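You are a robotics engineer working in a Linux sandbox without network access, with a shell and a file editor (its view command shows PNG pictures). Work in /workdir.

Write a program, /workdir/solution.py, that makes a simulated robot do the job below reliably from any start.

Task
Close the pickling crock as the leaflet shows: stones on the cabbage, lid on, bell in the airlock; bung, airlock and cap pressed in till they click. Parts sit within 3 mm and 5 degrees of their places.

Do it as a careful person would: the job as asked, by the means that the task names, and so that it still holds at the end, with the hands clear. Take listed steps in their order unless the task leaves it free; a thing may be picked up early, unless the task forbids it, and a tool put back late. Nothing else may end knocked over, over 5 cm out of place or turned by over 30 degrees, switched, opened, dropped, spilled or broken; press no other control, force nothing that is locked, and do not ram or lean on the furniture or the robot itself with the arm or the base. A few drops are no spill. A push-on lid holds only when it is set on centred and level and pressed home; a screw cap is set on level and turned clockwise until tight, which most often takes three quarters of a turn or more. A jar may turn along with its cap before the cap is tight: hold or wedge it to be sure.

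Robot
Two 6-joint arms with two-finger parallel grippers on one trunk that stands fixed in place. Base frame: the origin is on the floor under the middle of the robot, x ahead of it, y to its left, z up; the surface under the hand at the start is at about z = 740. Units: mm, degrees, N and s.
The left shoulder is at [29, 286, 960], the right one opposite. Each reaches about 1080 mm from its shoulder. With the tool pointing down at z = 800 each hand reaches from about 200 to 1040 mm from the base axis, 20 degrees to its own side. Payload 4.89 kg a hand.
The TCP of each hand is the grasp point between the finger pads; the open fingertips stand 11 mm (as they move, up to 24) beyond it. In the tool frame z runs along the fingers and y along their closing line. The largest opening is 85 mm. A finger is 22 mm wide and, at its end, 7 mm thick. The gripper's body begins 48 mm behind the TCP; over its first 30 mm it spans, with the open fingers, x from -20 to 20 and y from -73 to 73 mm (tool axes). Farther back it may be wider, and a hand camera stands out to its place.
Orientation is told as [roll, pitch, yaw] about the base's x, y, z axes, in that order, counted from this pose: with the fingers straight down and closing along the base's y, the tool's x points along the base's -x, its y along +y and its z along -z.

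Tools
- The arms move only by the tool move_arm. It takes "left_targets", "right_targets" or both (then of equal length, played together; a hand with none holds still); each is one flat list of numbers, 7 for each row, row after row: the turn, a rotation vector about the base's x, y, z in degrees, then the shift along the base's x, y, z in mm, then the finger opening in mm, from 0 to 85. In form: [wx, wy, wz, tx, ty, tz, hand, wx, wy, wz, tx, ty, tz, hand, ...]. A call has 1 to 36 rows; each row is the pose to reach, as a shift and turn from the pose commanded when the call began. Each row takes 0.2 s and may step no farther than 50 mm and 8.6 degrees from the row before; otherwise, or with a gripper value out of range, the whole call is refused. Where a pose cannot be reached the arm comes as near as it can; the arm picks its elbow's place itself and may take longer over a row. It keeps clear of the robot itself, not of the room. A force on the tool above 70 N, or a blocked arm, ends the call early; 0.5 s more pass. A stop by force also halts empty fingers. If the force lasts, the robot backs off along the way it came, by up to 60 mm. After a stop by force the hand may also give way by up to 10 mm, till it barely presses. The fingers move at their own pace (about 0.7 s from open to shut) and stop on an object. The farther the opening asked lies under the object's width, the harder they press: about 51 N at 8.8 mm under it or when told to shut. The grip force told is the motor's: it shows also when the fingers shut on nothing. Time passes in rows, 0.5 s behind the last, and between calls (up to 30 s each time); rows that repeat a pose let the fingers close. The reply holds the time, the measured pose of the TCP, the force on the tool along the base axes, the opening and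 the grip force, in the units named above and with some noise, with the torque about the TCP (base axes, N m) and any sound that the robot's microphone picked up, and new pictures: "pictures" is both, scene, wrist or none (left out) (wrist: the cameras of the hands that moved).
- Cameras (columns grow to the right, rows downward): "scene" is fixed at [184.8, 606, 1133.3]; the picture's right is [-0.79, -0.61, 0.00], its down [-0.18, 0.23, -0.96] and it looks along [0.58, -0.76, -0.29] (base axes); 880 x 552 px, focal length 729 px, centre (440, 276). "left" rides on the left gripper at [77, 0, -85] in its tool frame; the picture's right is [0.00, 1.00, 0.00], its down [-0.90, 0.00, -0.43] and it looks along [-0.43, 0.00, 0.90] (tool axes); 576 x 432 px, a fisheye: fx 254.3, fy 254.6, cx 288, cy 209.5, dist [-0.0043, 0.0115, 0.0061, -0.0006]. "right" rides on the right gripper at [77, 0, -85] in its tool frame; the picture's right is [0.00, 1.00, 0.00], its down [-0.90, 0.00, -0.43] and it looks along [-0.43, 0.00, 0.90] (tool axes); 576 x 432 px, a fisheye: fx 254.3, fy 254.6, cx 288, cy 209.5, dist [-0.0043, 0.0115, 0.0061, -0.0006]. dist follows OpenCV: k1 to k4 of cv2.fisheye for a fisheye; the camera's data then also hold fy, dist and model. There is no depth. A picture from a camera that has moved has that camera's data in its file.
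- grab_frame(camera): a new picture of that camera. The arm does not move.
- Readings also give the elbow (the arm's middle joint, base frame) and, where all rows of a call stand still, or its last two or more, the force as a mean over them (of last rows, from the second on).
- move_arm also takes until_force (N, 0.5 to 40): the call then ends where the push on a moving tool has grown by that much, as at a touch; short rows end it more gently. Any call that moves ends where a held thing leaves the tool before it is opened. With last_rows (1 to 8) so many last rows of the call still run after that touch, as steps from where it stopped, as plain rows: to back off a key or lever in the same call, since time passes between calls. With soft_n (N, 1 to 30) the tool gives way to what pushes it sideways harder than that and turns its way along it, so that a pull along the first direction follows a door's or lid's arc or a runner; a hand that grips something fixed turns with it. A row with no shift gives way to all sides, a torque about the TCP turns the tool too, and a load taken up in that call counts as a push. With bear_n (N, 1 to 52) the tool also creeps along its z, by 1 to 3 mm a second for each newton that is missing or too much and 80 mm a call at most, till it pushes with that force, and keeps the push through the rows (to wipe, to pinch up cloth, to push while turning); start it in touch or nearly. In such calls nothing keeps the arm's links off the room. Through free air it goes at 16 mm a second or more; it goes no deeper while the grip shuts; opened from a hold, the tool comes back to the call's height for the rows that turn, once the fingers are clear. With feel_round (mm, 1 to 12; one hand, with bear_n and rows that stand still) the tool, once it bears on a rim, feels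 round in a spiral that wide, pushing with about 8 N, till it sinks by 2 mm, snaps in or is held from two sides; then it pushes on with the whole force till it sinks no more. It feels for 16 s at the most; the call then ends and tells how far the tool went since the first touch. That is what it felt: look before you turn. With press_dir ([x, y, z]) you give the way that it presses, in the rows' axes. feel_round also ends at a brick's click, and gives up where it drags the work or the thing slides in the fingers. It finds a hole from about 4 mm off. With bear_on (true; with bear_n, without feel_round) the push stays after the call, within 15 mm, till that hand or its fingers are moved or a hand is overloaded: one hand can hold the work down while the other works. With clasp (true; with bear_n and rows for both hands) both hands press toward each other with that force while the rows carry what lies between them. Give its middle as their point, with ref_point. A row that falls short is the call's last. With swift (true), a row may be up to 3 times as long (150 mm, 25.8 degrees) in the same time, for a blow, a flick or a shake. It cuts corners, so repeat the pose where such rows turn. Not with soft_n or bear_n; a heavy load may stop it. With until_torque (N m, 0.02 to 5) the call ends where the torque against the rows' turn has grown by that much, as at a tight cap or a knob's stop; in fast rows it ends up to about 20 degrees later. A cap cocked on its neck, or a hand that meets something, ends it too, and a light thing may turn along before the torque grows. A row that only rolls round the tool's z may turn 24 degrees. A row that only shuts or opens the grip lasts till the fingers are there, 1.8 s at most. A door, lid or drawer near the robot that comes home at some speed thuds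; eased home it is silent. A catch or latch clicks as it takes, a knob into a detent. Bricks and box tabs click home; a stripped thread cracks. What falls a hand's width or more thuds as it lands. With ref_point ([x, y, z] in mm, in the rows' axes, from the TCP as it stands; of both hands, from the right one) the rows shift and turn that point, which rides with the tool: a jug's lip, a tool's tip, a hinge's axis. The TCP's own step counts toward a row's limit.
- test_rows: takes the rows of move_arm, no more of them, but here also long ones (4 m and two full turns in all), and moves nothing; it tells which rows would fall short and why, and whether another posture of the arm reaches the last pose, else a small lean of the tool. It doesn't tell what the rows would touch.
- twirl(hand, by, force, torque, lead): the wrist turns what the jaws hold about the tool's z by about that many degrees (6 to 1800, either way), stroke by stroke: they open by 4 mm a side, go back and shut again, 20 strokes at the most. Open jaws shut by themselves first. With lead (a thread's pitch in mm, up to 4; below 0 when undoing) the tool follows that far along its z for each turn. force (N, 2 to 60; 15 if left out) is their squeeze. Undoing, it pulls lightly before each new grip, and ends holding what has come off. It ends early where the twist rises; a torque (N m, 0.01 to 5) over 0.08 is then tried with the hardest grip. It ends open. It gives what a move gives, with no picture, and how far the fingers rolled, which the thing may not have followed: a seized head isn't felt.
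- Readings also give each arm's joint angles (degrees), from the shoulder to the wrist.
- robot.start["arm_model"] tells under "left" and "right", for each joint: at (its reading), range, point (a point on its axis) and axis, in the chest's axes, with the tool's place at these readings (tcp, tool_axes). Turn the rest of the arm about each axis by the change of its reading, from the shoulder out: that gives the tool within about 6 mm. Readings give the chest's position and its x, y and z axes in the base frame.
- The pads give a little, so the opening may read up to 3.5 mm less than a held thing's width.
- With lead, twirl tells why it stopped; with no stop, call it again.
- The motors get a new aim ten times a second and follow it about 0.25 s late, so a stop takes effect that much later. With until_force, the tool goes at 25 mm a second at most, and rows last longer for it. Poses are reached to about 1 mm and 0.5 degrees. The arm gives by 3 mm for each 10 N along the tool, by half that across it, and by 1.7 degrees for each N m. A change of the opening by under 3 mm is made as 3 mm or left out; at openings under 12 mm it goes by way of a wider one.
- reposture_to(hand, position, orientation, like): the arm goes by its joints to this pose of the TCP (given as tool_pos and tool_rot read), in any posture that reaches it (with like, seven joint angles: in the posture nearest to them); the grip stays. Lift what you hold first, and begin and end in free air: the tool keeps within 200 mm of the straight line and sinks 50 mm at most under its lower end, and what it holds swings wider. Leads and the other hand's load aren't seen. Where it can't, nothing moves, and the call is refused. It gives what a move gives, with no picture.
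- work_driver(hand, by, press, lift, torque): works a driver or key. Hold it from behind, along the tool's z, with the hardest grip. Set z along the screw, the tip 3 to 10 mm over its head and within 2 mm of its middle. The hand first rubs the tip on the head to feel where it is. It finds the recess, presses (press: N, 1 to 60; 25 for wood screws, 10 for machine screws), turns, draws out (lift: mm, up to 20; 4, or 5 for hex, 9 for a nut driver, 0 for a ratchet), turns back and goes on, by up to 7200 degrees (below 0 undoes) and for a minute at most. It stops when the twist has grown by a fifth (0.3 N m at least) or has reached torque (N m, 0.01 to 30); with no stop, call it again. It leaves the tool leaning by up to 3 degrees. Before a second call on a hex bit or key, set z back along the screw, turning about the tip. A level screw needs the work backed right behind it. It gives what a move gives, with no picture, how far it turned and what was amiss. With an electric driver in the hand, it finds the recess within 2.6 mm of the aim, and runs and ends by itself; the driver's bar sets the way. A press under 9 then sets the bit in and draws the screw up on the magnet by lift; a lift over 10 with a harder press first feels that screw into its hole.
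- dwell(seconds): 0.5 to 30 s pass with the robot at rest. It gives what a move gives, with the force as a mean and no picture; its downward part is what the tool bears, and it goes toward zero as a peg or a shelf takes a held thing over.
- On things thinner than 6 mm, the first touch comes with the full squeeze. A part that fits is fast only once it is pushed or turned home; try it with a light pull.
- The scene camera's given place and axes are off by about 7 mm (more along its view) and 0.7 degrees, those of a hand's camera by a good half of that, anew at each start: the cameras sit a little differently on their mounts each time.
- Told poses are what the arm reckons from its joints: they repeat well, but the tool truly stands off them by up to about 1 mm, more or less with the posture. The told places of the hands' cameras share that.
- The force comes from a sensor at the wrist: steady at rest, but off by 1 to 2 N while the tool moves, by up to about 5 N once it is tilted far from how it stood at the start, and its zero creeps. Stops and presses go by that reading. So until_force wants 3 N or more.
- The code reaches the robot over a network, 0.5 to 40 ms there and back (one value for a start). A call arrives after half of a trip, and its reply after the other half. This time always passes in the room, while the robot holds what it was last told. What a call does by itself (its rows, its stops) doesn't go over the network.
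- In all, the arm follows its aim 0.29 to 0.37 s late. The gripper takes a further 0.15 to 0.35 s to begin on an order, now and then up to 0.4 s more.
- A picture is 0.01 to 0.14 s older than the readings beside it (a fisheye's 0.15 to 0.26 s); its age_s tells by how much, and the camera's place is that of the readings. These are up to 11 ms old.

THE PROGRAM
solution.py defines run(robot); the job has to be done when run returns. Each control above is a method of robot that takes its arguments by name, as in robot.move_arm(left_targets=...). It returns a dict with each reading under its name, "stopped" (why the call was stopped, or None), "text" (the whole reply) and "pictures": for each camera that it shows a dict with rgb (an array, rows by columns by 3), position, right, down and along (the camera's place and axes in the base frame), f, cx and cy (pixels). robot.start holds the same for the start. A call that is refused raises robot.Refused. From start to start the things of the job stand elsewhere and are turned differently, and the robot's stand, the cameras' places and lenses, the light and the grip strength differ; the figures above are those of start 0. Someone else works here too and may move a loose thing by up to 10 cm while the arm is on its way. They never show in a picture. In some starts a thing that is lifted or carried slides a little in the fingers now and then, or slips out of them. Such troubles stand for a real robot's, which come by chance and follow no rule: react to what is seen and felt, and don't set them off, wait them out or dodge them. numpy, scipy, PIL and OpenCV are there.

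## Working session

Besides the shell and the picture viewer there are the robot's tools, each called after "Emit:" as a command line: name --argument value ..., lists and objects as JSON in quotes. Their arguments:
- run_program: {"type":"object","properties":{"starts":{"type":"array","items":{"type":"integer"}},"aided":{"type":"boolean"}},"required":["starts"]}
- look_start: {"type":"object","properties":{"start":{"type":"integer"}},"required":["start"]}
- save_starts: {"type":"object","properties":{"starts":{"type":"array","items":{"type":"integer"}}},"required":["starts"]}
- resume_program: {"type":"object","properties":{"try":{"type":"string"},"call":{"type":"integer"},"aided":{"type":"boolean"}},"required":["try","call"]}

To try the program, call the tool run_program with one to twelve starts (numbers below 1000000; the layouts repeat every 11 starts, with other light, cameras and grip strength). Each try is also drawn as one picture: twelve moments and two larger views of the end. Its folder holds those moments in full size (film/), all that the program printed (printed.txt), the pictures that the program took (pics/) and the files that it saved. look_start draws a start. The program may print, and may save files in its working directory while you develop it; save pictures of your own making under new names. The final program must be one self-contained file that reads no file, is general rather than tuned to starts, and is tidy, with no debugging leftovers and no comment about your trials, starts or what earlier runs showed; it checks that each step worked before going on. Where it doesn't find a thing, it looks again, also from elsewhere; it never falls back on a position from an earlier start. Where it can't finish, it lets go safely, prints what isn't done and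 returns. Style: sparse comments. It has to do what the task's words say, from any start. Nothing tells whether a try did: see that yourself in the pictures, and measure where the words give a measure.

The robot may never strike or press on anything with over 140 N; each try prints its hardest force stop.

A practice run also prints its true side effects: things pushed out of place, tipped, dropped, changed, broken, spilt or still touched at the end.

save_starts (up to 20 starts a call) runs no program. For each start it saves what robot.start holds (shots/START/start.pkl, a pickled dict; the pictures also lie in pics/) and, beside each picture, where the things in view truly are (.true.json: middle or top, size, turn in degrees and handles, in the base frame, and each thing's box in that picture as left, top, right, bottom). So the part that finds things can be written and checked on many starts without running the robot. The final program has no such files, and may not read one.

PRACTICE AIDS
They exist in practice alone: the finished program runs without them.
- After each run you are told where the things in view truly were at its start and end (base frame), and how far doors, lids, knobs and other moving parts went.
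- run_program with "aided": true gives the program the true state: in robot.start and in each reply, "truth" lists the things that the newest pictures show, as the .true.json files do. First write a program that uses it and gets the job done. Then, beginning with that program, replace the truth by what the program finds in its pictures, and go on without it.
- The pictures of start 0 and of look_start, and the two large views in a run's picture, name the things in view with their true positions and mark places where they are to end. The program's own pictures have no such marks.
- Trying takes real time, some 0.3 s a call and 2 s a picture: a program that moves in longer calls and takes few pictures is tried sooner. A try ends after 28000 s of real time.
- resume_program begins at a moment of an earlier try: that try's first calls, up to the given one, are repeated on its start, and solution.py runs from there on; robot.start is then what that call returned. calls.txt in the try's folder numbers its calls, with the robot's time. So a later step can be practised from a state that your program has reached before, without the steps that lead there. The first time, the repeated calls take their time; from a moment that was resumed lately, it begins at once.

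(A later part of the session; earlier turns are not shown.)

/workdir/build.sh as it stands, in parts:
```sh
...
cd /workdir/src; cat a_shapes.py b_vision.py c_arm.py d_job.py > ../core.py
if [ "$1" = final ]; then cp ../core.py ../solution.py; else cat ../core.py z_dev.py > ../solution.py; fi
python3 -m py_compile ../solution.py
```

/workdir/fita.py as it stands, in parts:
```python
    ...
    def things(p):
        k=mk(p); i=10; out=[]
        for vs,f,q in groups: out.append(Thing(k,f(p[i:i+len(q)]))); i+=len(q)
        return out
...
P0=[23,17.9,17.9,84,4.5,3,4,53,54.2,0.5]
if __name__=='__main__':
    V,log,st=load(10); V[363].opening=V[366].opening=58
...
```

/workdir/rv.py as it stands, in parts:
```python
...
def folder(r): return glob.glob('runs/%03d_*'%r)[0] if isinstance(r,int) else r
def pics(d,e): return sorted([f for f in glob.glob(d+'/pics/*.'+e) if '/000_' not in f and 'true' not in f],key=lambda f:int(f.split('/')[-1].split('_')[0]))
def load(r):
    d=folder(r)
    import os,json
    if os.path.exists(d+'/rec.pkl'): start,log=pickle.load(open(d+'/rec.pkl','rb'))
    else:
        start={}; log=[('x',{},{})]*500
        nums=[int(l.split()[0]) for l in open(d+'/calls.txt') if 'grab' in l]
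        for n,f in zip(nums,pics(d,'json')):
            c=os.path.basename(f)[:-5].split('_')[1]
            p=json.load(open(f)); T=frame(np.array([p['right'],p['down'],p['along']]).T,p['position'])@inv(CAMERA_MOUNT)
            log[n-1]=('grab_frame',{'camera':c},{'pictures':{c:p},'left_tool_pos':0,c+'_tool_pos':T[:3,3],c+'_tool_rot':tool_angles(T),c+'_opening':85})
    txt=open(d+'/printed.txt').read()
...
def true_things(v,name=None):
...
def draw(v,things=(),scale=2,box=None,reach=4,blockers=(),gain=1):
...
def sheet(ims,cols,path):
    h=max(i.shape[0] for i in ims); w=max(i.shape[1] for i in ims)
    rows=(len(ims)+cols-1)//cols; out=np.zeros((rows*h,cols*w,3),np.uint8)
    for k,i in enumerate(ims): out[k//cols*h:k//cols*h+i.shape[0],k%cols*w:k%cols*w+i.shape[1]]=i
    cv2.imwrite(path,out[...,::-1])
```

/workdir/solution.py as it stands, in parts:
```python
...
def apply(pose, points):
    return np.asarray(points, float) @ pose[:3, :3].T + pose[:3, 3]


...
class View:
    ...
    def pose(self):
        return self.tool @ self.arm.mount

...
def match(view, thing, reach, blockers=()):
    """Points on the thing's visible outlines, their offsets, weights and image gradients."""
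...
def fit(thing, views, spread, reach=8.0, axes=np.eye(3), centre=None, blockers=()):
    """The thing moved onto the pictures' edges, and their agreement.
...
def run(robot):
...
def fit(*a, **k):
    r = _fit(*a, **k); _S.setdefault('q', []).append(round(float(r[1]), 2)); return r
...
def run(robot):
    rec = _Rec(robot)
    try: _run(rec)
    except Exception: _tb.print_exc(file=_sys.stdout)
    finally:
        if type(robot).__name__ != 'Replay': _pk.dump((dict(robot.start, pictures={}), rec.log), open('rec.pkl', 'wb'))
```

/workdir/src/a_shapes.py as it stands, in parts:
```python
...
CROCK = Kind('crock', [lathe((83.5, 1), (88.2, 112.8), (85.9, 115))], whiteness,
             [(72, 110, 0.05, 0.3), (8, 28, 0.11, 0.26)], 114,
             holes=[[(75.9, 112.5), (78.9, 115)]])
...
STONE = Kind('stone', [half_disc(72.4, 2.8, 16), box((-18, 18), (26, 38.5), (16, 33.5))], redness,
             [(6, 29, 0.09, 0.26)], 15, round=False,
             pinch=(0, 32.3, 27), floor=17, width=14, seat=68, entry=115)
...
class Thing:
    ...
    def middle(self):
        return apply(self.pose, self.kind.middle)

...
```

Emit:
run_program --starts '[1,2,3,4]' --aided true

```text
start 1: the program ran to its end; ended at 271 s after 171 calls; force stops 0; side effects: none; picture: runs/011_start1/film.png
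truly, at the start (base frame, mm): pickling crock middle [545.0, -83.0, 797.0], turned -55.0 degrees; pickling stone middle [649.0, 189.0, 757.0], turned 100.0 degrees; pickling stone middle [863.0, -26.0, 757.0], turned 167.0 degrees; oak lid middle [804.0, -285.0, 759.0], turned 175.0 degrees; float bell middle [892.0, -118.0, 766.0], turned 81.0 degrees; bored bung middle [667.0, -320.0, 752.0], turned 177.0 degrees; airlock middle [878.0, 315.0, 758.0], turned 97.0 degrees; airlock cap middle [952.0, -449.0, 746.0], turned -131.0 degrees; airlock holder middle [790.0, 300.0, 754.0], turned -90.0 degrees
truly, at the end (base frame, mm): pickling crock middle [545.0, -83.0, 797.0], turned -55.0 degrees; pickling stone middle [528.0, -50.0, 825.0], turned 29.0 degrees; pickling stone middle [562.0, -116.0, 825.0], turned -151.0 degrees; oak lid middle [804.0, -285.0, 759.0], turned 175.0 degrees; float bell middle [892.0, -118.0, 766.0], turned 81.0 degrees; bored bung middle [667.0, -320.0, 752.0], turned 177.0 degrees; airlock middle [878.0, 315.0, 758.0], turned 97.0 degrees; airlock cap middle [952.0, -449.0, 746.0], turned -131.0 degrees
2 152.1 refresh True crock [544.6, -82.6, 797.0] t0.0 err [-0.4, 0.4, 0.0] T0 q[0.87] 
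 96 157.4 identify True stone [522.7, -51.1, 824.8] t0.0 err [-4.3, 0.9, -0.2] T0 dyaw 1.0 
 96 157.4 plan stone pick [-0.0, -0.0, 31.0] right final cost 0.0 open 36 place [528.0, -55.0, 851.0] [0.0, 0.0, 30.0] 
 98 161.8 refresh True stone [524.3, -51.2, 824.8] t0.0 err [-2.7, 0.8, -0.2] T0 dyaw 1.3 q[0.59] 
100 164.1 refresh True stone [526.0, -51.4, 824.8] t0.0 err [-1.0, 0.6, -0.2] T0 dyaw -0.0 q[0.75] 
102 167.0 pick w13.9 f46 F[ 0.4 -0.1 -0.7] 
104 168.7 check_hold stone [525.8, -50.1, 878.4] t0.4 err [-0.2, 0.9, -0.6] T1 dyaw 0.6 q[0.88, 0.88] w13.9 
104 168.7 refresh True crock [545.5, -83.0, 797.0] t0.0 err [0.5, -0.0, 0.0] T0 q[0.85] 
105 174.0 lower True F[ 0.3  0.1 -3. ] foot-seat -0.3 
109 178.7 refresh True crock [544.9, -82.6, 797.0] t0.0 err [-0.1, 0.4, 0.0] T0 q[0.63] 
109 178.7 inspect True stone [525.9, -50.2, 824.9] t0.1 err [-2.1, -0.2, -0.1] T0 dyaw 0.2 q[0.6] 
109 178.7 plan stone pick [-0.0, -8.0, -13.0] right final cost 0.3 open 36 place [560.0, -111.0, 853.0] [0.0, -8.0, 29.0] 
111 181.7 refresh True stone [863.2, -24.6, 756.7] t0.0 err [0.2, 1.4, -0.3] T0 dyaw 0.5 q[0.82] 
113 184.0 refresh True stone [862.9, -25.5, 756.7] t0.0 err [-0.1, 0.5, -0.3] T0 dyaw -0.5 q[0.96] 
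114 185.9 pick w13.9 f46 F[ 1.1  0.4 -0.5] 
116 189.6 check_hold stone [563.1, -115.8, 879.1] t0.3 err [1.1, 1.2, 2.1] T0 dyaw 0.4 q[0.24, 0.59] w13.9 
116 189.6 refresh True crock [544.1, -81.5, 797.0] t0.0 err [-0.9, 1.5, 0.0] T0 q[0.77] 
118 190.7 check_hold stone [563.1, -113.3, 879.1] t0.2 err [1.1, 0.7, 2.1] T1 dyaw 0.3 q[0.38, 0.61] w13.9 
118 190.7 refresh True crock [544.6, -81.4, 797.0] t0.0 err [-0.4, 1.6, 0.0] T0 q[0.74] 
119 195.3 lower True F[-0.5  0.2 -2.3] foot-seat 2.7 
123 200.1 refresh True crock [545.0, -81.8, 797.0] t0.0 err [-0.0, 1.2, 0.0] T0 q[0.74] 
123 200.1 inspect False stone [559.3, -114.8, 824.9] t0.1 err [-2.7, 1.2, -0.1] T0 dyaw -1.9 q[0.54] 
Trying again: the stone is not in its place.
125 201.6 refresh True crock [544.8, -82.3, 797.0] t0.0 err [-0.2, 0.7, 0.0] T0 q[0.89] 
129 206.9 identify False stone [559.3, -114.8, 824.9] t0.1 err [-2.7, 1.2, -0.1] T0 dyaw -1.9 
143 228.0 identify False stone [559.3, -114.8, 824.9] t0.1 err [-2.7, 1.2, -0.1] T0 dyaw -1.9 (2.0s)
169 263.4 identify False stone [559.3, -114.8, 824.9] t0.1 err [-2.7, 1.2, -0.1] T0 dyaw -1.9 (2.7s)
Stopped: the stone was not found.
Not done: stone, lid, bung, airlock, bell, cap.

start 2: the program ran to its end; ended at 227 s after 138 calls; force stops 0; side effects: none; picture: runs/011_start2/film.png
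truly, at the start (base frame, mm): pickling crock middle [818.0, -131.0, 797.0], turned -4.0 degrees; pickling stone middle [766.0, 195.0, 757.0], turned 180.0 degrees; pickling stone middle [937.0, 267.0, 757.0], turned -86.0 degrees; oak lid middle [767.0, -402.0, 759.0], turned 90.0 degrees; float bell middle [502.0, -274.0, 766.0], turned -122.0 degrees; bored bung middle [558.0, -331.0, 752.0], turned -141.0 degrees; airlock middle [754.0, 63.0, 758.0], turned -90.0 degrees; airlock cap middle [674.0, -242.0, 746.0], turned 146.0 degrees; airlock holder middle [790.0, 300.0, 754.0], turned -90.0 degrees
truly, at the end (base frame, mm): pickling crock middle [818.0, -131.0, 797.0], turned -4.0 degrees; pickling stone middle [827.0, -166.0, 825.0], turned -165.0 degrees; pickling stone middle [808.0, -96.0, 825.0], turned 15.0 degrees; oak lid middle [767.0, -402.0, 759.0], turned 90.0 degrees; float bell middle [502.0, -274.0, 766.0], turned -122.0 degrees; bored bung middle [558.0, -331.0, 752.0], turned -141.0 degrees; airlock middle [754.0, 63.0, 758.0], turned -90.0 degrees; airlock cap middle [674.0, -242.0, 746.0], turned 146.0 degrees
, -132.5, 797.0] t0.0 err [-0.5, -1.5, 0.0] T0 q[0.79] 
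 63 106.9 check_hold stone [808.2, -96.5, 879.3] t0.3 err [0.2, -0.5, -0.7] T0 dyaw 0.1 q[0.96, 0.96] w14.0 
 63 106.9 refresh True crock [817.7, -132.4, 797.0] t0.0 err [-0.3, -1.4, 0.0] T0 q[0.81] 
 64 112.1 lower True F[-0.4 -0.4 -0.9] foot-seat -0.0 
 68 117.2 refresh True crock [817.3, -131.9, 797.0] t0.0 err [-0.7, -0.9, 0.0] T0 q[0.55] 
 68 117.2 inspect True stone [807.3, -96.9, 824.7] t0.2 err [-0.7, -0.9, -0.3] T0 dyaw -0.3 q[0.84] 
 68 117.2 plan stone pick [0.0, -24.0, -1.0] right final cost 1.6 open 36 place [822.0, -164.0, 854.0] [-0.0, -24.0, 15.0] 
 70 120.2 refresh True stone [766.5, 194.2, 756.7] t0.0 err [0.5, -0.8, -0.3] T0 dyaw 0.1 q[1.0] 
 72 122.3 refresh True stone [766.9, 194.4, 756.7] t0.0 err [0.9, -0.6, -0.3] T0 dyaw -0.0 q[0.91] 
 73 124.2 pick w14.0 f56 F[0.1 0.8 0. ] 
 75 128.2 check_hold stone [826.7, -169.2, 878.4] t0.2 err [0.7, -0.2, -0.6] T0 dyaw -0.3 q[0.5, 0.73] w14.0 
 75 128.2 refresh True crock [817.4, -131.3, 797.0] t0.0 err [-0.6, -0.3, 0.0] T0 q[0.83] 
 77 129.3 check_hold stone [826.5, -168.0, 878.5] t0.2 err [0.5, -0.0, -0.5] T0 dyaw -0.3 q[0.7, 0.74] w14.0 
 77 129.3 refresh True crock [817.3, -130.8, 797.0] t0.0 err [-0.7, 0.2, 0.0] T0 q[0.59] 
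 78 134.6 lower True F[-0.8  0.2 -2.6] foot-seat -0.2 
 82 139.8 refresh True crock [817.7, -131.2, 797.0] t0.0 err [-0.3, -0.2, 0.0] T0 q[0.54] 
 82 139.8 inspect False stone [827.0, -165.2, 824.9] t0.0 err [0.0, 0.8, -0.1] T0 dyaw 1.9 q[0.49] 
Trying again: the stone is not in its place.
 84 141.7 refresh True crock [817.2, -131.7, 797.0] t0.0 err [-0.8, -0.7, 0.0] T0 q[0.77] 
 88 146.9 identify False stone [827.0, -165.2, 824.9] t0.0 err [0.0, 0.8, -0.1] T0 dyaw 1.9 
102 167.8 identify False stone [827.0, -165.2, 824.9] t0.0 err [0.0, 0.8, -0.1] T0 dyaw 1.9 (1.9s)
128 202.8 identify True stone [851.4, -123.9, 824.7] t0.0 err [24.4, 42.1, -0.3] T0 dyaw 85.9 (2.8s)
128 202.8 plan stone pick [-0.0, -0.0, 101.0] right final cost 1.0 open 36 place [825.0, -163.0, 851.0] [0.0, 0.0, 15.0] 
130 210.2 refresh False stone [851.4, -123.9, 824.7] t0.0 err [24.4, 42.1, -0.3] T0 dyaw 85.9 q[0.46] 
Trying again: the stone is not where it was.
132 214.1 refresh True crock [817.1, -131.7, 797.0] t0.0 err [-0.9, -0.7, 0.0] T0 q[0.67] 
136 219.3 identify True stone [788.7, 334.9, 756.8] t0.0 err [-19.3, 430.9, -68.2] T0 dyaw 76.3 (1.5s)
Stopped: no way to take the stone as it lies.
Not done: stone, lid, bung, airlock, bell, cap.

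start 3: the program ran to its end; ended at 271 s after 170 calls; force stops 0; side effects: none; picture: runs/011_start3/film.png
truly, at the start (base frame, mm): pickling crock middle [878.0, -140.0, 797.0], turned 97.0 degrees; pickling stone middle [582.0, -25.0, 757.0], turned 122.0 degrees; pickling stone middle [815.0, 50.0, 757.0], turned 16.0 degrees; oak lid middle [873.0, -377.0, 759.0], turned -68.0 degrees; float bell middle [689.0, -234.0, 766.0], turned 30.0 degrees; bored bung middle [717.0, -322.0, 752.0], turned -107.0 degrees; airlock middle [857.0, 175.0, 758.0], turned 1.0 degrees; airlock cap middle [978.0, -563.0, 746.0], turned 112.0 degrees; airlock holder middle [840.0, 250.0, 754.0], turned -90.0 degrees
truly, at the end (base frame, mm): pickling crock middle [878.0, -140.0, 797.0], turned 97.0 degrees; pickling stone middle [878.0, -175.0, 825.0], turned -180.0 degrees; pickling stone middle [878.0, -102.0, 825.0], turned 0.0 degrees; oak lid middle [873.0, -377.0, 759.0], turned -68.0 degrees; float bell middle [689.0, -234.0, 766.0], turned 30.0 degrees; bored bung middle [717.0, -322.0, 752.0], turned -107.0 degrees; airlock middle [857.0, 175.0, 758.0], turned 1.0 degrees; airlock cap middle [978.0, -563.0, 746.0], turned 112.0 degrees
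k w14.0 f58 F[-1.5 -0.7  0.9] 
 53  96.1 check_hold stone [879.9, -99.8, 877.2] t0.5 err [1.9, 0.2, -2.8] T0 dyaw 0.4 q[0.57, 0.6] w14.0 
 53  96.1 refresh False crock [878.1, -137.9, 797.0] t0.0 err [0.1, 2.1, 0.0] T0 q[0.47] 
Trying again: the crock is not where it was.
 55  99.9 check_hold stone [671.9, 152.6, 784.2] t0.4 err [-0.1, 0.6, 0.2] T0 dyaw -0.0 q[0.43, 0.88] w14.0 
 57 103.7 lower True F[-0.4  0.4 -2.5] foot-seat -67.0 
 60 106.6 refresh True stone [674.0, 152.9, 757.0] t0.3 err [-0.0, -0.1, -0.0] T0 dyaw 0.1 q[0.9] 
 62 109.6 refresh False crock [878.1, -137.9, 797.0] t0.0 err [0.1, 2.1, 0.0] T0 q[0.47] 
 68 117.5 refresh False crock [878.3, -140.4, 797.0] t0.0 err [0.3, -0.4, 0.0] T0 q[0.43] 
 74 125.6 refresh False crock [878.6, -140.2, 797.0] t0.0 err [0.6, -0.2, 0.0] T0 q[0.49] 
 80 133.6 refresh False crock [878.7, -140.1, 797.0] t0.0 err [0.7, -0.1, 0.0] T0 q[0.48] 
 86 141.7 refresh True crock [877.5, -139.9, 797.0] t0.0 err [-0.5, 0.1, 0.0] T0 q[0.5] 
 90 147.8 identify True stone [674.3, 152.2, 756.7] t0.0 err [0.3, -0.8, -0.3] T0 dyaw -0.5 
 90 147.8 plan stone pick [0.0, -8.0, 30.0] right final cost 0.2 open 36 place [876.0, -108.0, 853.0] [-0.0, -8.0, 1.0] 
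 92 152.6 refresh True stone [674.0, 152.8, 756.8] t0.0 err [-0.0, -0.2, -0.2] T0 dyaw 0.1 q[0.92] 
 94 154.9 refresh True stone [673.8, 153.1, 756.8] t0.0 err [-0.2, 0.1, -0.2] T0 dyaw 0.5 q[0.91] 
 95 157.0 pick w14.0 f58 F[0.7 0.9 0.7] 
 97 160.7 check_hold stone [876.0, -102.5, 878.3] t0.1 err [0.0, -0.5, -0.7] T0 dyaw 0.4 q[0.64, 0.75] w14.0 
 97 160.7 refresh True crock [877.5, -140.9, 797.0] t0.0 err [-0.5, -0.9, 0.0] T0 q[0.6] 
 98 166.1 lower True F[ 0.2  0.2 -0.9] foot-seat 0.1 
102 171.2 refresh True crock [877.9, -140.3, 797.0] t0.0 err [-0.1, -0.3, 0.0] T0 q[0.58] 
102 171.2 inspect False stone [877.7, -103.1, 824.7] t0.0 err [-0.3, -1.1, -0.3] T0 dyaw -0.0 q[0.28] 
Trying again: the stone is not in its place.
104 172.8 refresh False crock [877.9, -140.3, 797.0] t0.0 err [-0.1, -0.3, 0.0] T0 q[0.48] 
124 201.2 refresh True crock [880.3, -140.2, 797.0] t0.0 err [2.3, -0.2, 0.0] T0 q[0.56] 
128 206.4 identify False stone [877.7, -103.1, 824.7] t0.0 err [-0.3, -1.1, -0.3] T0 dyaw -0.0 
142 228.0 identify False stone [877.7, -103.1, 824.7] t0.0 err [-0.3, -1.1, -0.3] T0 dyaw -0.0 (2.0s)
168 263.4 identify False stone [877.7, -103.1, 824.7] t0.0 err [-0.3, -1.1, -0.3] T0 dyaw -0.0 (2.8s)
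Stopped: the stone was not found.
Not done: stone, lid, bung, airlock, bell, cap.

start 4: the program ran to its end; ended at 199 s after 117 calls; force stops 0; side effects: none; picture: runs/011_start4/film.png
truly, at the start (base frame, mm): pickling crock middle [837.0, -227.0, 797.0], turned -17.0 degrees; pickling stone middle [666.0, -34.0, 757.0], turned -14.0 degrees; pickling stone middle [904.0, -21.0, 757.0], turned 24.0 degrees; oak lid middle [669.0, -561.0, 759.0], turned 62.0 degrees; float bell middle [675.0, -392.0, 766.0], turned 154.0 degrees; bored bung middle [646.0, -297.0, 752.0], turned -145.0 degrees; airlock middle [707.0, 106.0, 758.0], turned 171.0 degrees; airlock cap middle [954.0, -425.0, 746.0], turned 136.0 degrees; airlock holder middle [840.0, 150.0, 754.0], turned -90.0 degrees
truly, at the end (base frame, mm): pickling crock middle [837.0, -227.0, 797.0], turned -17.0 degrees; pickling stone middle [837.0, -190.0, 825.0], turned 0.0 degrees; pickling stone middle [837.0, -263.0, 825.0], turned 180.0 degrees; oak lid middle [669.0, -561.0, 759.0], turned 62.0 degrees; float bell middle [675.0, -392.0, 766.0], turned 154.0 degrees; bored bung middle [646.0, -297.0, 752.0], turned -145.0 degrees; airlock middle [707.0, 106.0, 758.0], turned 171.0 degrees; airlock cap middle [954.0, -425.0, 746.0], turned 136.0 degrees
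4.2, 756.8] t0.0 err [-0.7, -0.2, -0.2] T0 dyaw -0.6 q[0.75] 
 37  69.0 pick w14.0 f55 F[-0.3  0.2 -0.3] 
 39  72.2 check_hold stone [837.4, -188.8, 878.3] t0.4 err [-0.6, 0.2, 0.3] T0 dyaw -0.0 q[0.9, 0.98] w14.0 
 39  72.2 refresh True crock [837.0, -227.7, 797.0] t0.0 err [-0.0, -0.7, 0.0] T0 q[0.85] 
 40  77.6 lower True F[ 0.3  0.6 -2.3] foot-seat 0.1 
 44  82.6 refresh True crock [836.9, -227.2, 797.0] t0.0 err [-0.1, -0.2, 0.0] T0 q[0.88] 
 44  82.6 inspect True stone [836.3, -190.4, 824.6] t0.1 err [-0.7, -0.4, -0.4] T0 dyaw 0.1 q[0.78] 
 44  82.6 plan stone pick [0.0, -16.0, 25.0] right RELAY cost 5.9 open 36 place [569.0, 175.0, 785.0] [-0.0, -16.0, 120.0] 
 46  86.4 refresh True stone [904.2, -21.2, 756.8] t0.0 err [0.2, -0.2, -0.2] T0 dyaw 0.3 q[0.97] 
 48  88.7 refresh True stone [904.2, -20.8, 756.8] t0.0 err [0.2, 0.2, -0.2] T0 dyaw 0.6 q[0.91] 
 49  90.6 pick w14.0 f55 F[-1.3  1.  -0.6] 
 51  95.1 check_hold stone [562.7, 173.8, 781.1] t0.3 err [-0.3, -0.2, 0.1] T0 dyaw -0.3 q[0.96, 1.0] w14.0 
 53  98.9 lower True F[ 1.3  0.9 -2.5] foot-seat -68.0 
 56 101.8 refresh True stone [565.5, 173.5, 756.9] t0.2 err [0.5, 0.5, -0.1] T0 dyaw -0.6 q[0.83] 
 56 101.8 plan stone pick [0.0, 0.0, -61.0] right final cost 1.2 open 36 place [837.0, -259.0, 851.0] [-0.0, -0.0, 0.0] 
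 59 109.9 refresh True stone [565.6, 173.2, 756.9] t0.2 err [0.6, 0.2, -0.1] T0 dyaw 0.3 q[0.87] 
 61 112.2 refresh True stone [565.6, 173.5, 756.9] t0.2 err [0.6, 0.5, -0.1] T0 dyaw 0.1 q[0.79] 
 62 114.0 pick w14.0 f54 F[ 0.1  1.1 -0.1] 
 64 119.1 check_hold stone [837.0, -264.5, 878.9] t0.2 err [-0.0, 0.5, -0.1] T0 dyaw 0.0 q[0.7, 0.8] w14.0 
 64 119.1 refresh True crock [836.9, -225.6, 797.0] t0.0 err [-0.1, 1.4, 0.0] T0 q[0.78] 
 65 124.2 lower True F[ 0.6 -0.7 -1.5] foot-seat 0.2 
 69 129.2 refresh True crock [837.0, -226.8, 797.0] t0.0 err [0.0, 0.2, 0.0] T0 q[0.79] 
 69 129.2 inspect False stone [835.3, -262.2, 824.8] t0.0 err [-1.7, 0.8, -0.2] T0 dyaw -2.1 q[0.69] 
Trying again: the stone is not in its place.
 71 130.5 refresh True crock [836.7, -227.0, 797.0] t0.0 err [-0.3, -0.0, 0.0] T0 q[0.75] 
 75 135.7 identify False stone [835.3, -262.2, 824.8] t0.0 err [-1.7, 0.8, -0.2] T0 dyaw -2.1 
 89 156.5 identify False stone [835.3, -262.2, 824.8] t0.0 err [-1.7, 0.8, -0.2] T0 dyaw -2.1 (2.0s)
115 191.6 identify False stone [835.3, -262.2, 824.8] t0.0 err [-1.7, 0.8, -0.2] T0 dyaw -2.1 (2.8s)
Stopped: the stone was not found.
Not done: stone, lid, bung, airlock, bell, cap.
```

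```bash
cd /workdir && ls runs/011_start1 && python3 - <<'E'
from rv import *
ims=[]
for s,ns in ((1,(109,116,123)),(2,(68,75,82)),(3,(53,102,104)),(4,(44,64,69))):
    V,log,st=load('runs/011_start%d'%s)
    for n in ns:
        v=V[n]; T=[t for t in true_things(v) if t.kind in (CROCK,STONE) and t.middle[2]>790]
        ims.append(cv2.resize(draw(v,T,2,(110,30,470,330)),None,fx=0.8,fy=0.8,interpolation=cv2.INTER_AREA))
sheet(ims,3,'v/b.png')
E
head -42 runs/011_start1/printed.txt | cut -c1-150
```

```text
calls.txt
film
film.png
pics
printed.txt
rec.pkl
solution.py
 14  18.8 identify False none 
 14  18.8 identify True lid [795.9, -288.8, 759.0] t0.0 err [-8.1, -3.8, -0.0] T0 
 14  18.8 identify True stone [649.8, 188.8, 756.7] t0.0 err [0.8, -0.2, -0.3] T0 dyaw 0.4 
 14  18.8 identify True stone [862.6, -26.0, 756.7] t0.0 err [-0.4, -0.0, -0.3] T0 dyaw -0.7 
 14  18.8 identify True holder [792.2, 299.3, 754.0] t0.0 
 22  34.9 calibrate right [-3.3  1.8 -4.1] [-0.15 -0.46 -0.01] 
 31  51.5 calibrate left [ 1.9 -0.9 -2.9] [-0.18  0.04 -0.28] 
 31  51.5 identify True crock [544.8, -82.6, 797.0] t0.0 err [-0.2, 0.4, 0.0] T0 
 31  51.5 identify True lid [804.6, -284.6, 759.0] t0.0 err [0.6, 0.4, -0.0] T0 
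 31  51.5 identify True stone [648.2, 189.1, 756.7] t0.0 err [-0.8, 0.1, -0.3] T0 dyaw 0.4 
 31  51.5 identify True stone [862.6, -26.8, 756.7] t0.0 err [-0.4, -0.8, -0.3] T0 dyaw -0.2 
 31  51.5 identify True holder [789.8, 299.7, 754.0] t0.0 err [-0.2, -0.3, 0.0] T0 
 31  51.5 identify True bung [667.0, -319.2, 752.5] t0.0 err [0.0, 0.8, 0.5] T0 
 31  51.5 identify True airlock [880.1, 315.1, 758.1] t90.0 err [2.1, 0.1, 0.1] T90 
 31  51.5 identify True bell [892.8, -117.7, 766.0] t0.0 err [0.8, 0.3, -0.0] T0 
 31  51.5 identify True cap [952.6, -449.4, 746.0] t0.0 err [0.6, -0.4, 0.0] T0 
 31  51.5 plan stone pick [0.0, -0.0, 100.0] right final cost 0.5 open 36 place [529.0, -55.0, 851.0] [-0.0, 0.0, 30.0] 
 34  64.3 refresh True stone [648.6, 189.2, 756.7] t0.0 err [-0.4, 0.2, -0.3] T0 dyaw 0.6 q[0.77] 
 36  66.6 refresh True stone [648.6, 189.9, 756.7] t0.0 err [-0.4, 0.9, -0.3] T0 dyaw 0.4 q[0.85] 
 37  68.5 pick w13.9 f46 F[0.1 0.1 0.2] 
 39  72.4 check_hold stone [527.0, -50.3, 878.5] t0.3 err [-0.0, 0.7, -0.5] T1 dyaw 0.1 q[0.91, 0.96] w13.9 
 39  72.4 refresh True crock [545.1, -83.2, 797.0] t0.0 err [0.1, -0.2, 0.0] T0 q[0.87] 
 40  77.5 lower True F[ 0.3 -0.2 -2. ] foot-seat 0.8 
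 44  82.7 refresh True crock [545.1, -82.4, 797.0] t0.0 err [0.1, 0.6, 0.0] T0 q[0.64] 
 44  82.7 inspect False stone [524.3, -51.3, 825.1] t0.3 err [-2.7, -0.3, 0.1] T0 dyaw -0.5 q[0.72] 
Trying again: the stone is not in its place.
 46  84.0 refresh True crock [544.8, -82.4, 797.0] t0.0 err [-0.2, 0.6, 0.0] T0 q[0.9] 
 50  89.3 identify True stone [523.3, -50.7, 824.8] t0.0 err [-3.7, 0.3, -0.2] T0 dyaw 0.4 
 50  89.3 plan stone pick [-0.0, -0.0, 30.0] right final cost 0.0 open 36 place [529.0, -54.0, 851.0] [0.0, 0.0, 30.0] 
 52  93.7 refresh False stone [523.3, -50.7, 824.8] t0.0 err [-3.7, 0.3, -0.2] T0 dyaw 0.4 q[0.49] 
Trying again: the stone is not where it was.
 54  95.8 refresh True crock [544.7, -82.3, 797.0] t0.0 err [-0.3, 0.7, 0.0] T0 q[0.83] 
 58 101.1 identify True stone [523.4, -51.1, 824.8] t0.0 err [-3.6, -0.1, -0.2] T0 dyaw 0.2 (1.6s)
 58 101.1 plan stone pick [-0.0, -0.0, 30.0] right final cost 0.0 open 36 place [529.0, -54.0, 851.0] [0.0, 0.0, 30.0] 
 60 105.6 refresh True stone [525.7, -51.1, 824.8] t0.0 err [-1.3, -0.1, -0.2] T0 dyaw 0.2 q[0.78] 
 63 109.0 refresh True stone [525.7, -51.3, 824.8] t0.0 err [-1.3, -0.3, -0.2] T0 dyaw 0.1 q[0.78] 
 64 110.9 pick w13.9 f46 F[-1.3 -0.5  1.7] 
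 66 112.5 check_hold stone [527.3, -49.3, 878.8] t0.2 err [0.3, 0.7, -0.2] T0 dyaw -0.2 q[0.92, 0.94] w13.9 
 66 112.5 refresh True crock [545.3, -83.1, 797.0] t0.0 err [0.3, -0.1, 0.0] T0 q[0.88] 
 67 117.8 lower True F[-0.1 -0.1 -2.6] foot-seat 0.0 
 71 122.7 refresh True crock [545.1, -82.5, 797.0] t0.0 err [0.1, 0.5, 0.0] T0 q[0.73] 
 71 122.7 inspect False stone [524.4, -51.2, 825.0] t0.2 err [-2.6, -0.2, -0.0] T0 dyaw -0.5 q[0.72] 
```

View /workdir/v/b.png

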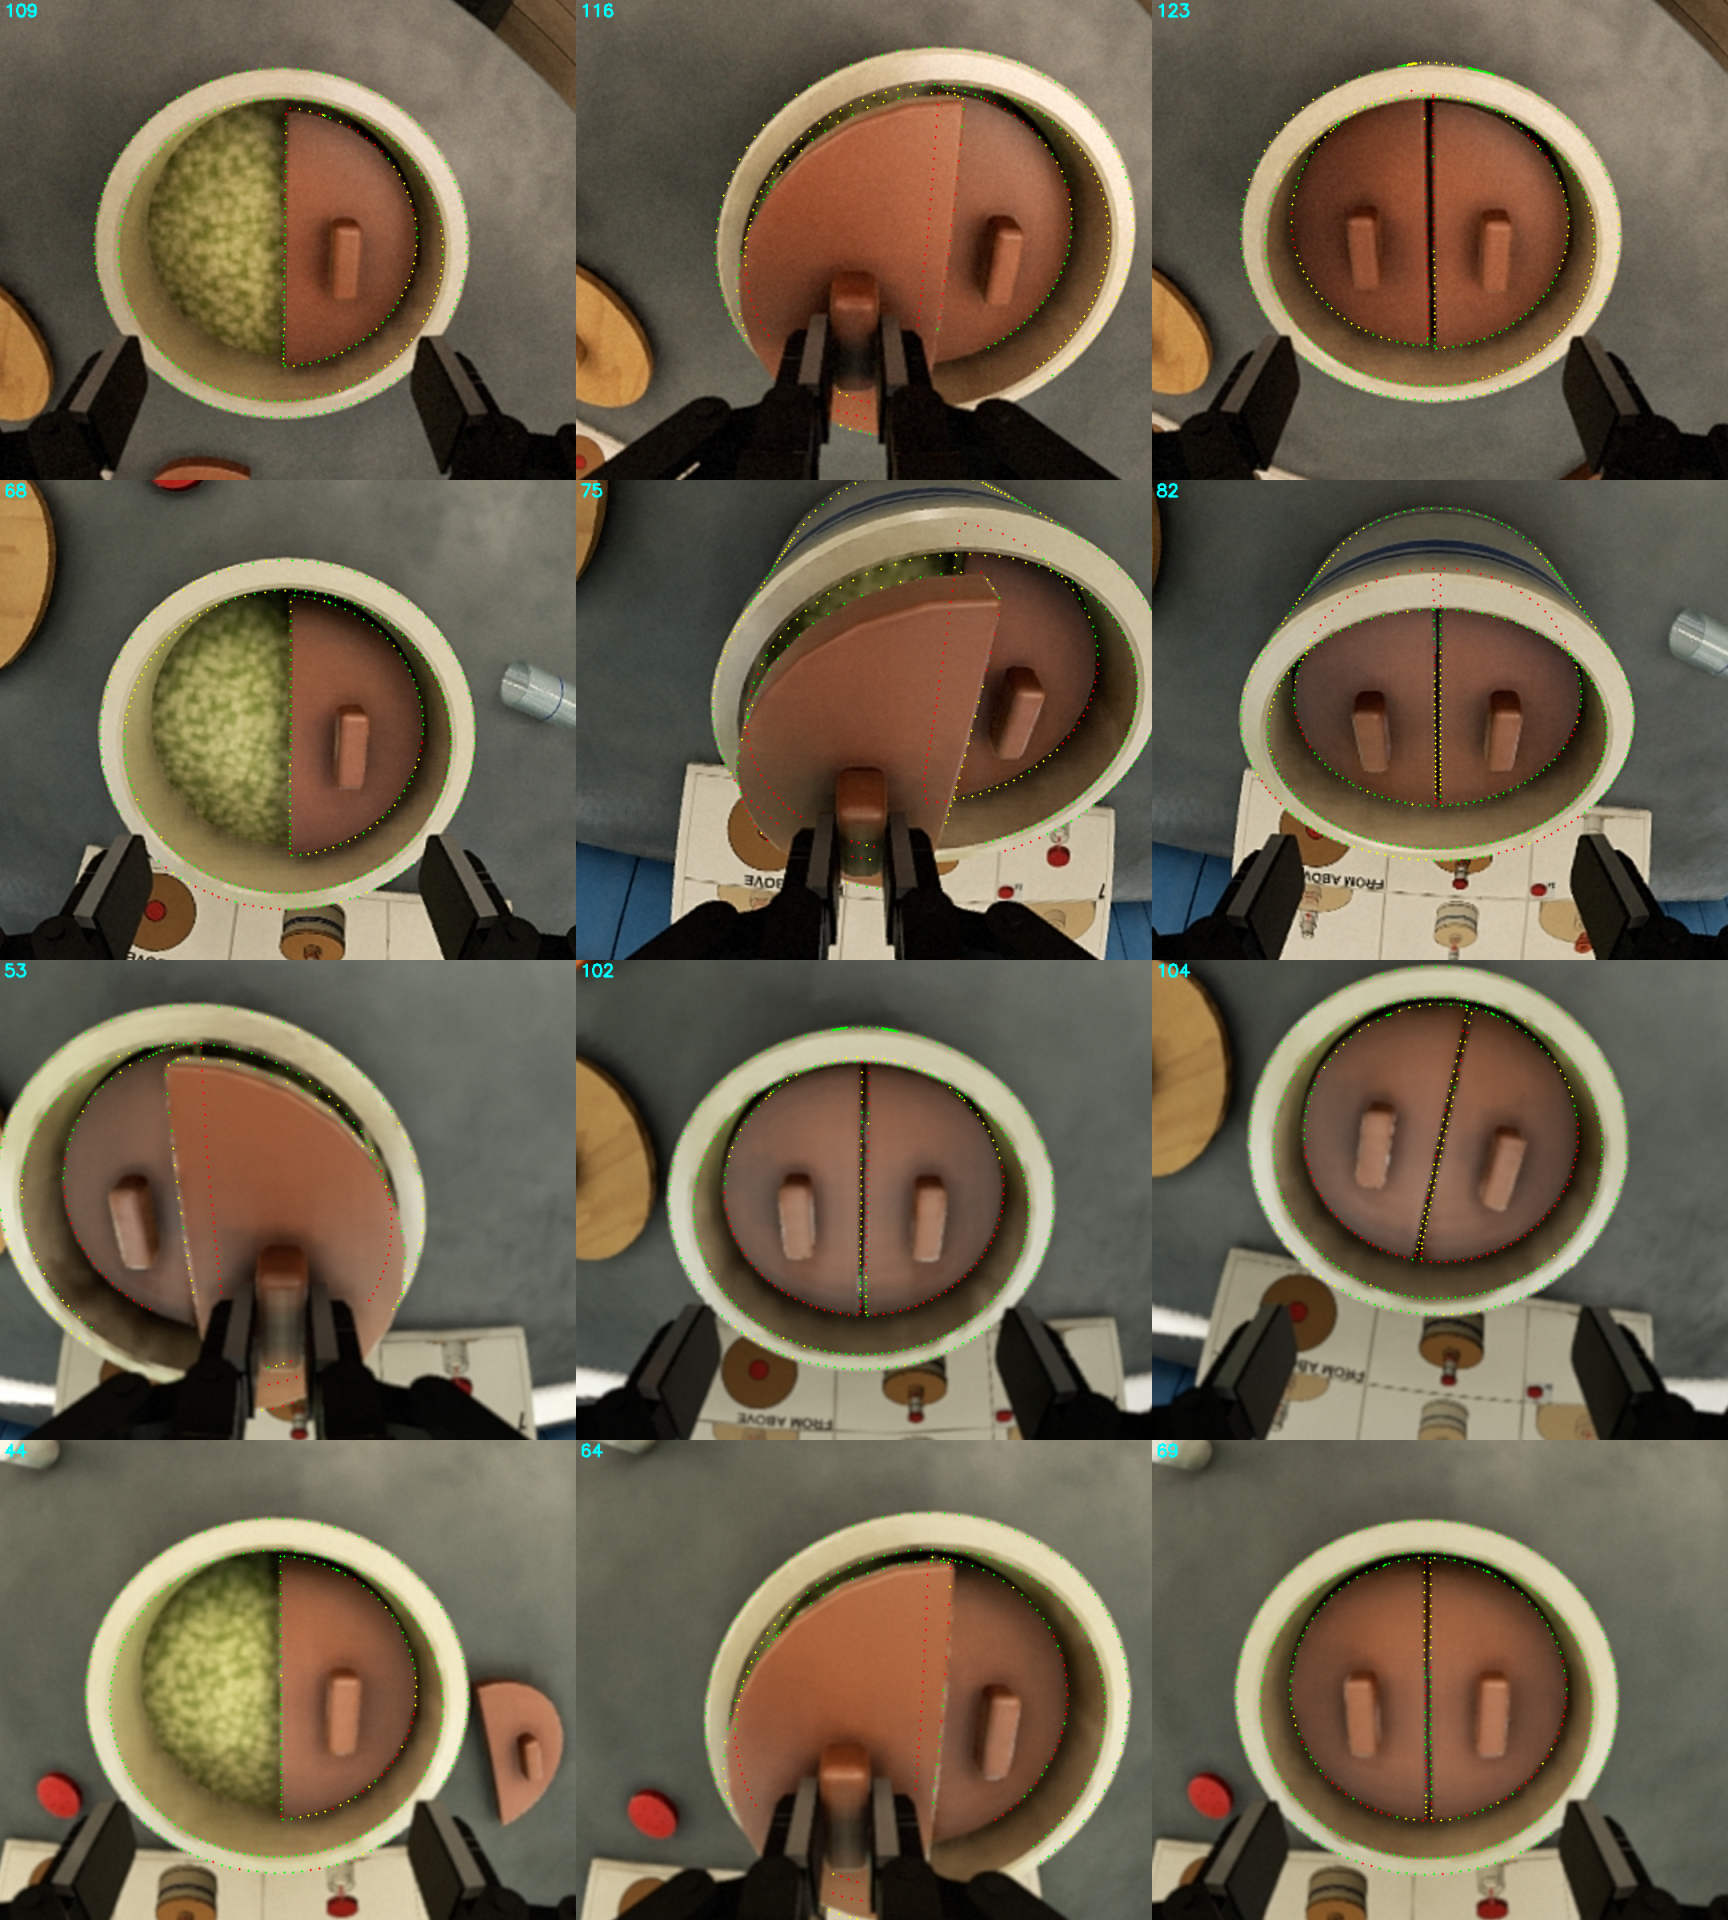

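```bash
cd /workdir && cat > cases.py <<'E'
"""replays a run with its own solution.py and keeps the inputs of the vision steps"""
import sys, os, pickle, importlib.util, glob, io, contextlib, cv2, numpy as np
def pics(d,e): return sorted([f for f in glob.glob(d+'/pics/*.'+e) if '/000_' not in f and 'true' not in f],key=lambda f:int(f.split('/')[-1].split('_')[0]))
class Done(BaseException): pass
class Replay:
    class Refused(Exception): pass
    def __init__(s,d):
        s.start,s.log=pickle.load(open(d+'/rec.pkl','rb')); s.n=0; s.files=iter(pics(d,'png'))
    def __getattr__(s,name):
        def call(**kw):
            if s.n>=len(s.log): raise Done()
            nm,k,rep=s.log[s.n]; s.n+=1
            if nm!=name: print('diverged at',s.n,file=sys.stderr); raise Done()
            rep=dict(rep)
            if rep.get('pictures'): rep['pictures']={c:dict(p,rgb=cv2.imread(next(s.files))[...,::-1].copy()) for c,p in rep['pictures'].items()}
            return rep
        return call
def cases(d):
    if os.path.exists(d+'/cases.pkl'): return pickle.load(open(d+'/cases.pkl','rb'))
    spec=importlib.util.spec_from_file_location('old',d+'/solution.py'); M=importlib.util.module_from_spec(spec); sys.modules['old']=M; spec.loader.exec_module(M)
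    R=Replay(d); out=[]
    def wrap(name,get):
        f=getattr(M.Job,name)
        def g(self,*a,**k):
            c=dict(what=name,things=[(t.kind.name,None if t.pose is None else t.pose.copy(),t.done) for t in self.things],**get(self,*a,**k))
            r=f(self,*a,**k); c['n']=R.n; out.append(c); return r
        setattr(M.Job,name,g)
    def load(s,arm): return s.things.index(arm.load) if arm.load else None
    wrap('check_hold',lambda s,arm,*a,**k:dict(i=load(s,arm),load=load(s,arm)))
    wrap('refresh',lambda s,t,v,*a,**k:dict(kind=t.kind.name,pose=t.pose.copy(),i=s.things.index(t) if t in s.things else None,load=load(s,v.arm)))
    wrap('inspect',lambda s,t,arm,*a,**k:dict(i=s.things.index(t),load=None))
    try:
        with contextlib.redirect_stdout(io.StringIO()): M.run(R)
    except Done: pass
    pickle.dump(out,open(d+'/cases.pkl','wb')); return out
if __name__=='__main__':
    for d in sys.argv[1:]: print(d,len(cases(d)))
E
time python3 cases.py runs/011_start*
cat > fits.py <<'E'
from rv import *
import solution as S
# stone polygon: number of facets
def hd(radius,cut,height,n,mode):
    a=np.linspace(np.arcsin(cut/radius),np.pi-np.arcsin(cut/radius),n+1)
    return np.vstack([np.c_[radius*np.cos(a),radius*np.sin(a),np.full(n+1,z)] for z in (0.0,height)])
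V,log,st=load('runs/011_start4')
for n in (36,48,51,39):
    v=V[n]; th=min(true_things(v,'stone'),key=lambda t:norm(t.middle-v.eye))
    th,a=fit(th,[v],[2,2,1,1,1,2],6)
    pts,off,w,g=match(v,th,4); q=apply(inv(th.pose),pts); arc=(q[:,1]>4)&(w>.5)&(norm(q[:,:2],axis=1)>65)
    ang=np.degrees(np.arctan2(q[arc,1],q[arc,0])); o=np.argsort(ang)
    print(n,a,[(int(x),round(float(y),1)) for x,y in zip(ang[o],(off[arc]/norm(g[arc],axis=1))[o])])
sheet([draw(V[n],[],4,(150,60,430,330)) for n in (36,51)],2,'v/b.png')
E
python3 fits.py
```

```text
runs/011_start1 38
runs/011_start2 28
runs/011_start3 27
runs/011_start4 17
36 0.7592592592592593 [(6, -0.1), (10, 0.1), (14, 0.1), (18, -0.0), (22, -0.2), (26, 0.1), (30, -0.1), (34, -0.1), (38, 0.0), (42, 0.1), (46, -0.6), (90, -0.3), (93, 0.2), (97, 0.1), (101, 0.4), (105, 0.3), (109, 0.1), (113, 0.1), (117, -0.1), (121, -0.1), (125, -0.0), (126, -0.5), (126, -0.2), (126, -0.3), (128, -0.6), (132, -1.7), (136, -1.5), (140, 0.1), (144, 0.0), (176, -2.1)]
48 0.0 []
51 1.0 [(18, -0.1), (22, -0.3), (26, 0.0), (30, -0.2), (77, -0.0), (81, -0.4), (85, -0.1), (89, 0.0), (93, -0.1), (97, -0.3), (101, 0.2), (105, -0.0), (109, 0.2), (111, 0.1), (111, 0.5), (111, 0.3), (112, 0.2), (116, -0.5), (120, -0.2), (124, 0.1), (128, 0.2), (132, -0.1), (136, 0.1), (140, 0.3), (144, 0.0), (148, -0.2), (152, 0.3), (156, -0.1), (159, -0.1), (163, -0.0), (167, 0.1), (171, -0.1), (175, -0.2)]
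39 0.9591836734693877 [(18, 0.0), (22, -0.1), (26, 0.2), (30, -0.2), (86, -0.2), (90, -0.1), (93, -0.3), (97, -0.4), (101, 0.1), (105, 0.9), (109, 0.1), (113, 0.2), (117, 0.2), (119, -0.3), (119, 0.1), (119, -0.0), (120, -0.1), (124, -0.2), (128, 0.6), (132, 0.1), (136, 0.4), (140, 0.3), (144, 0.1), (148, -0.1), (152, 0.3), (156, 0.0), (160, -0.2), (164, 0.3), (168, 0.2), (172, -0.1), (176, -0.0)]
real	1m31.604s
user	1m30.506s
sys	0m2.499s
```

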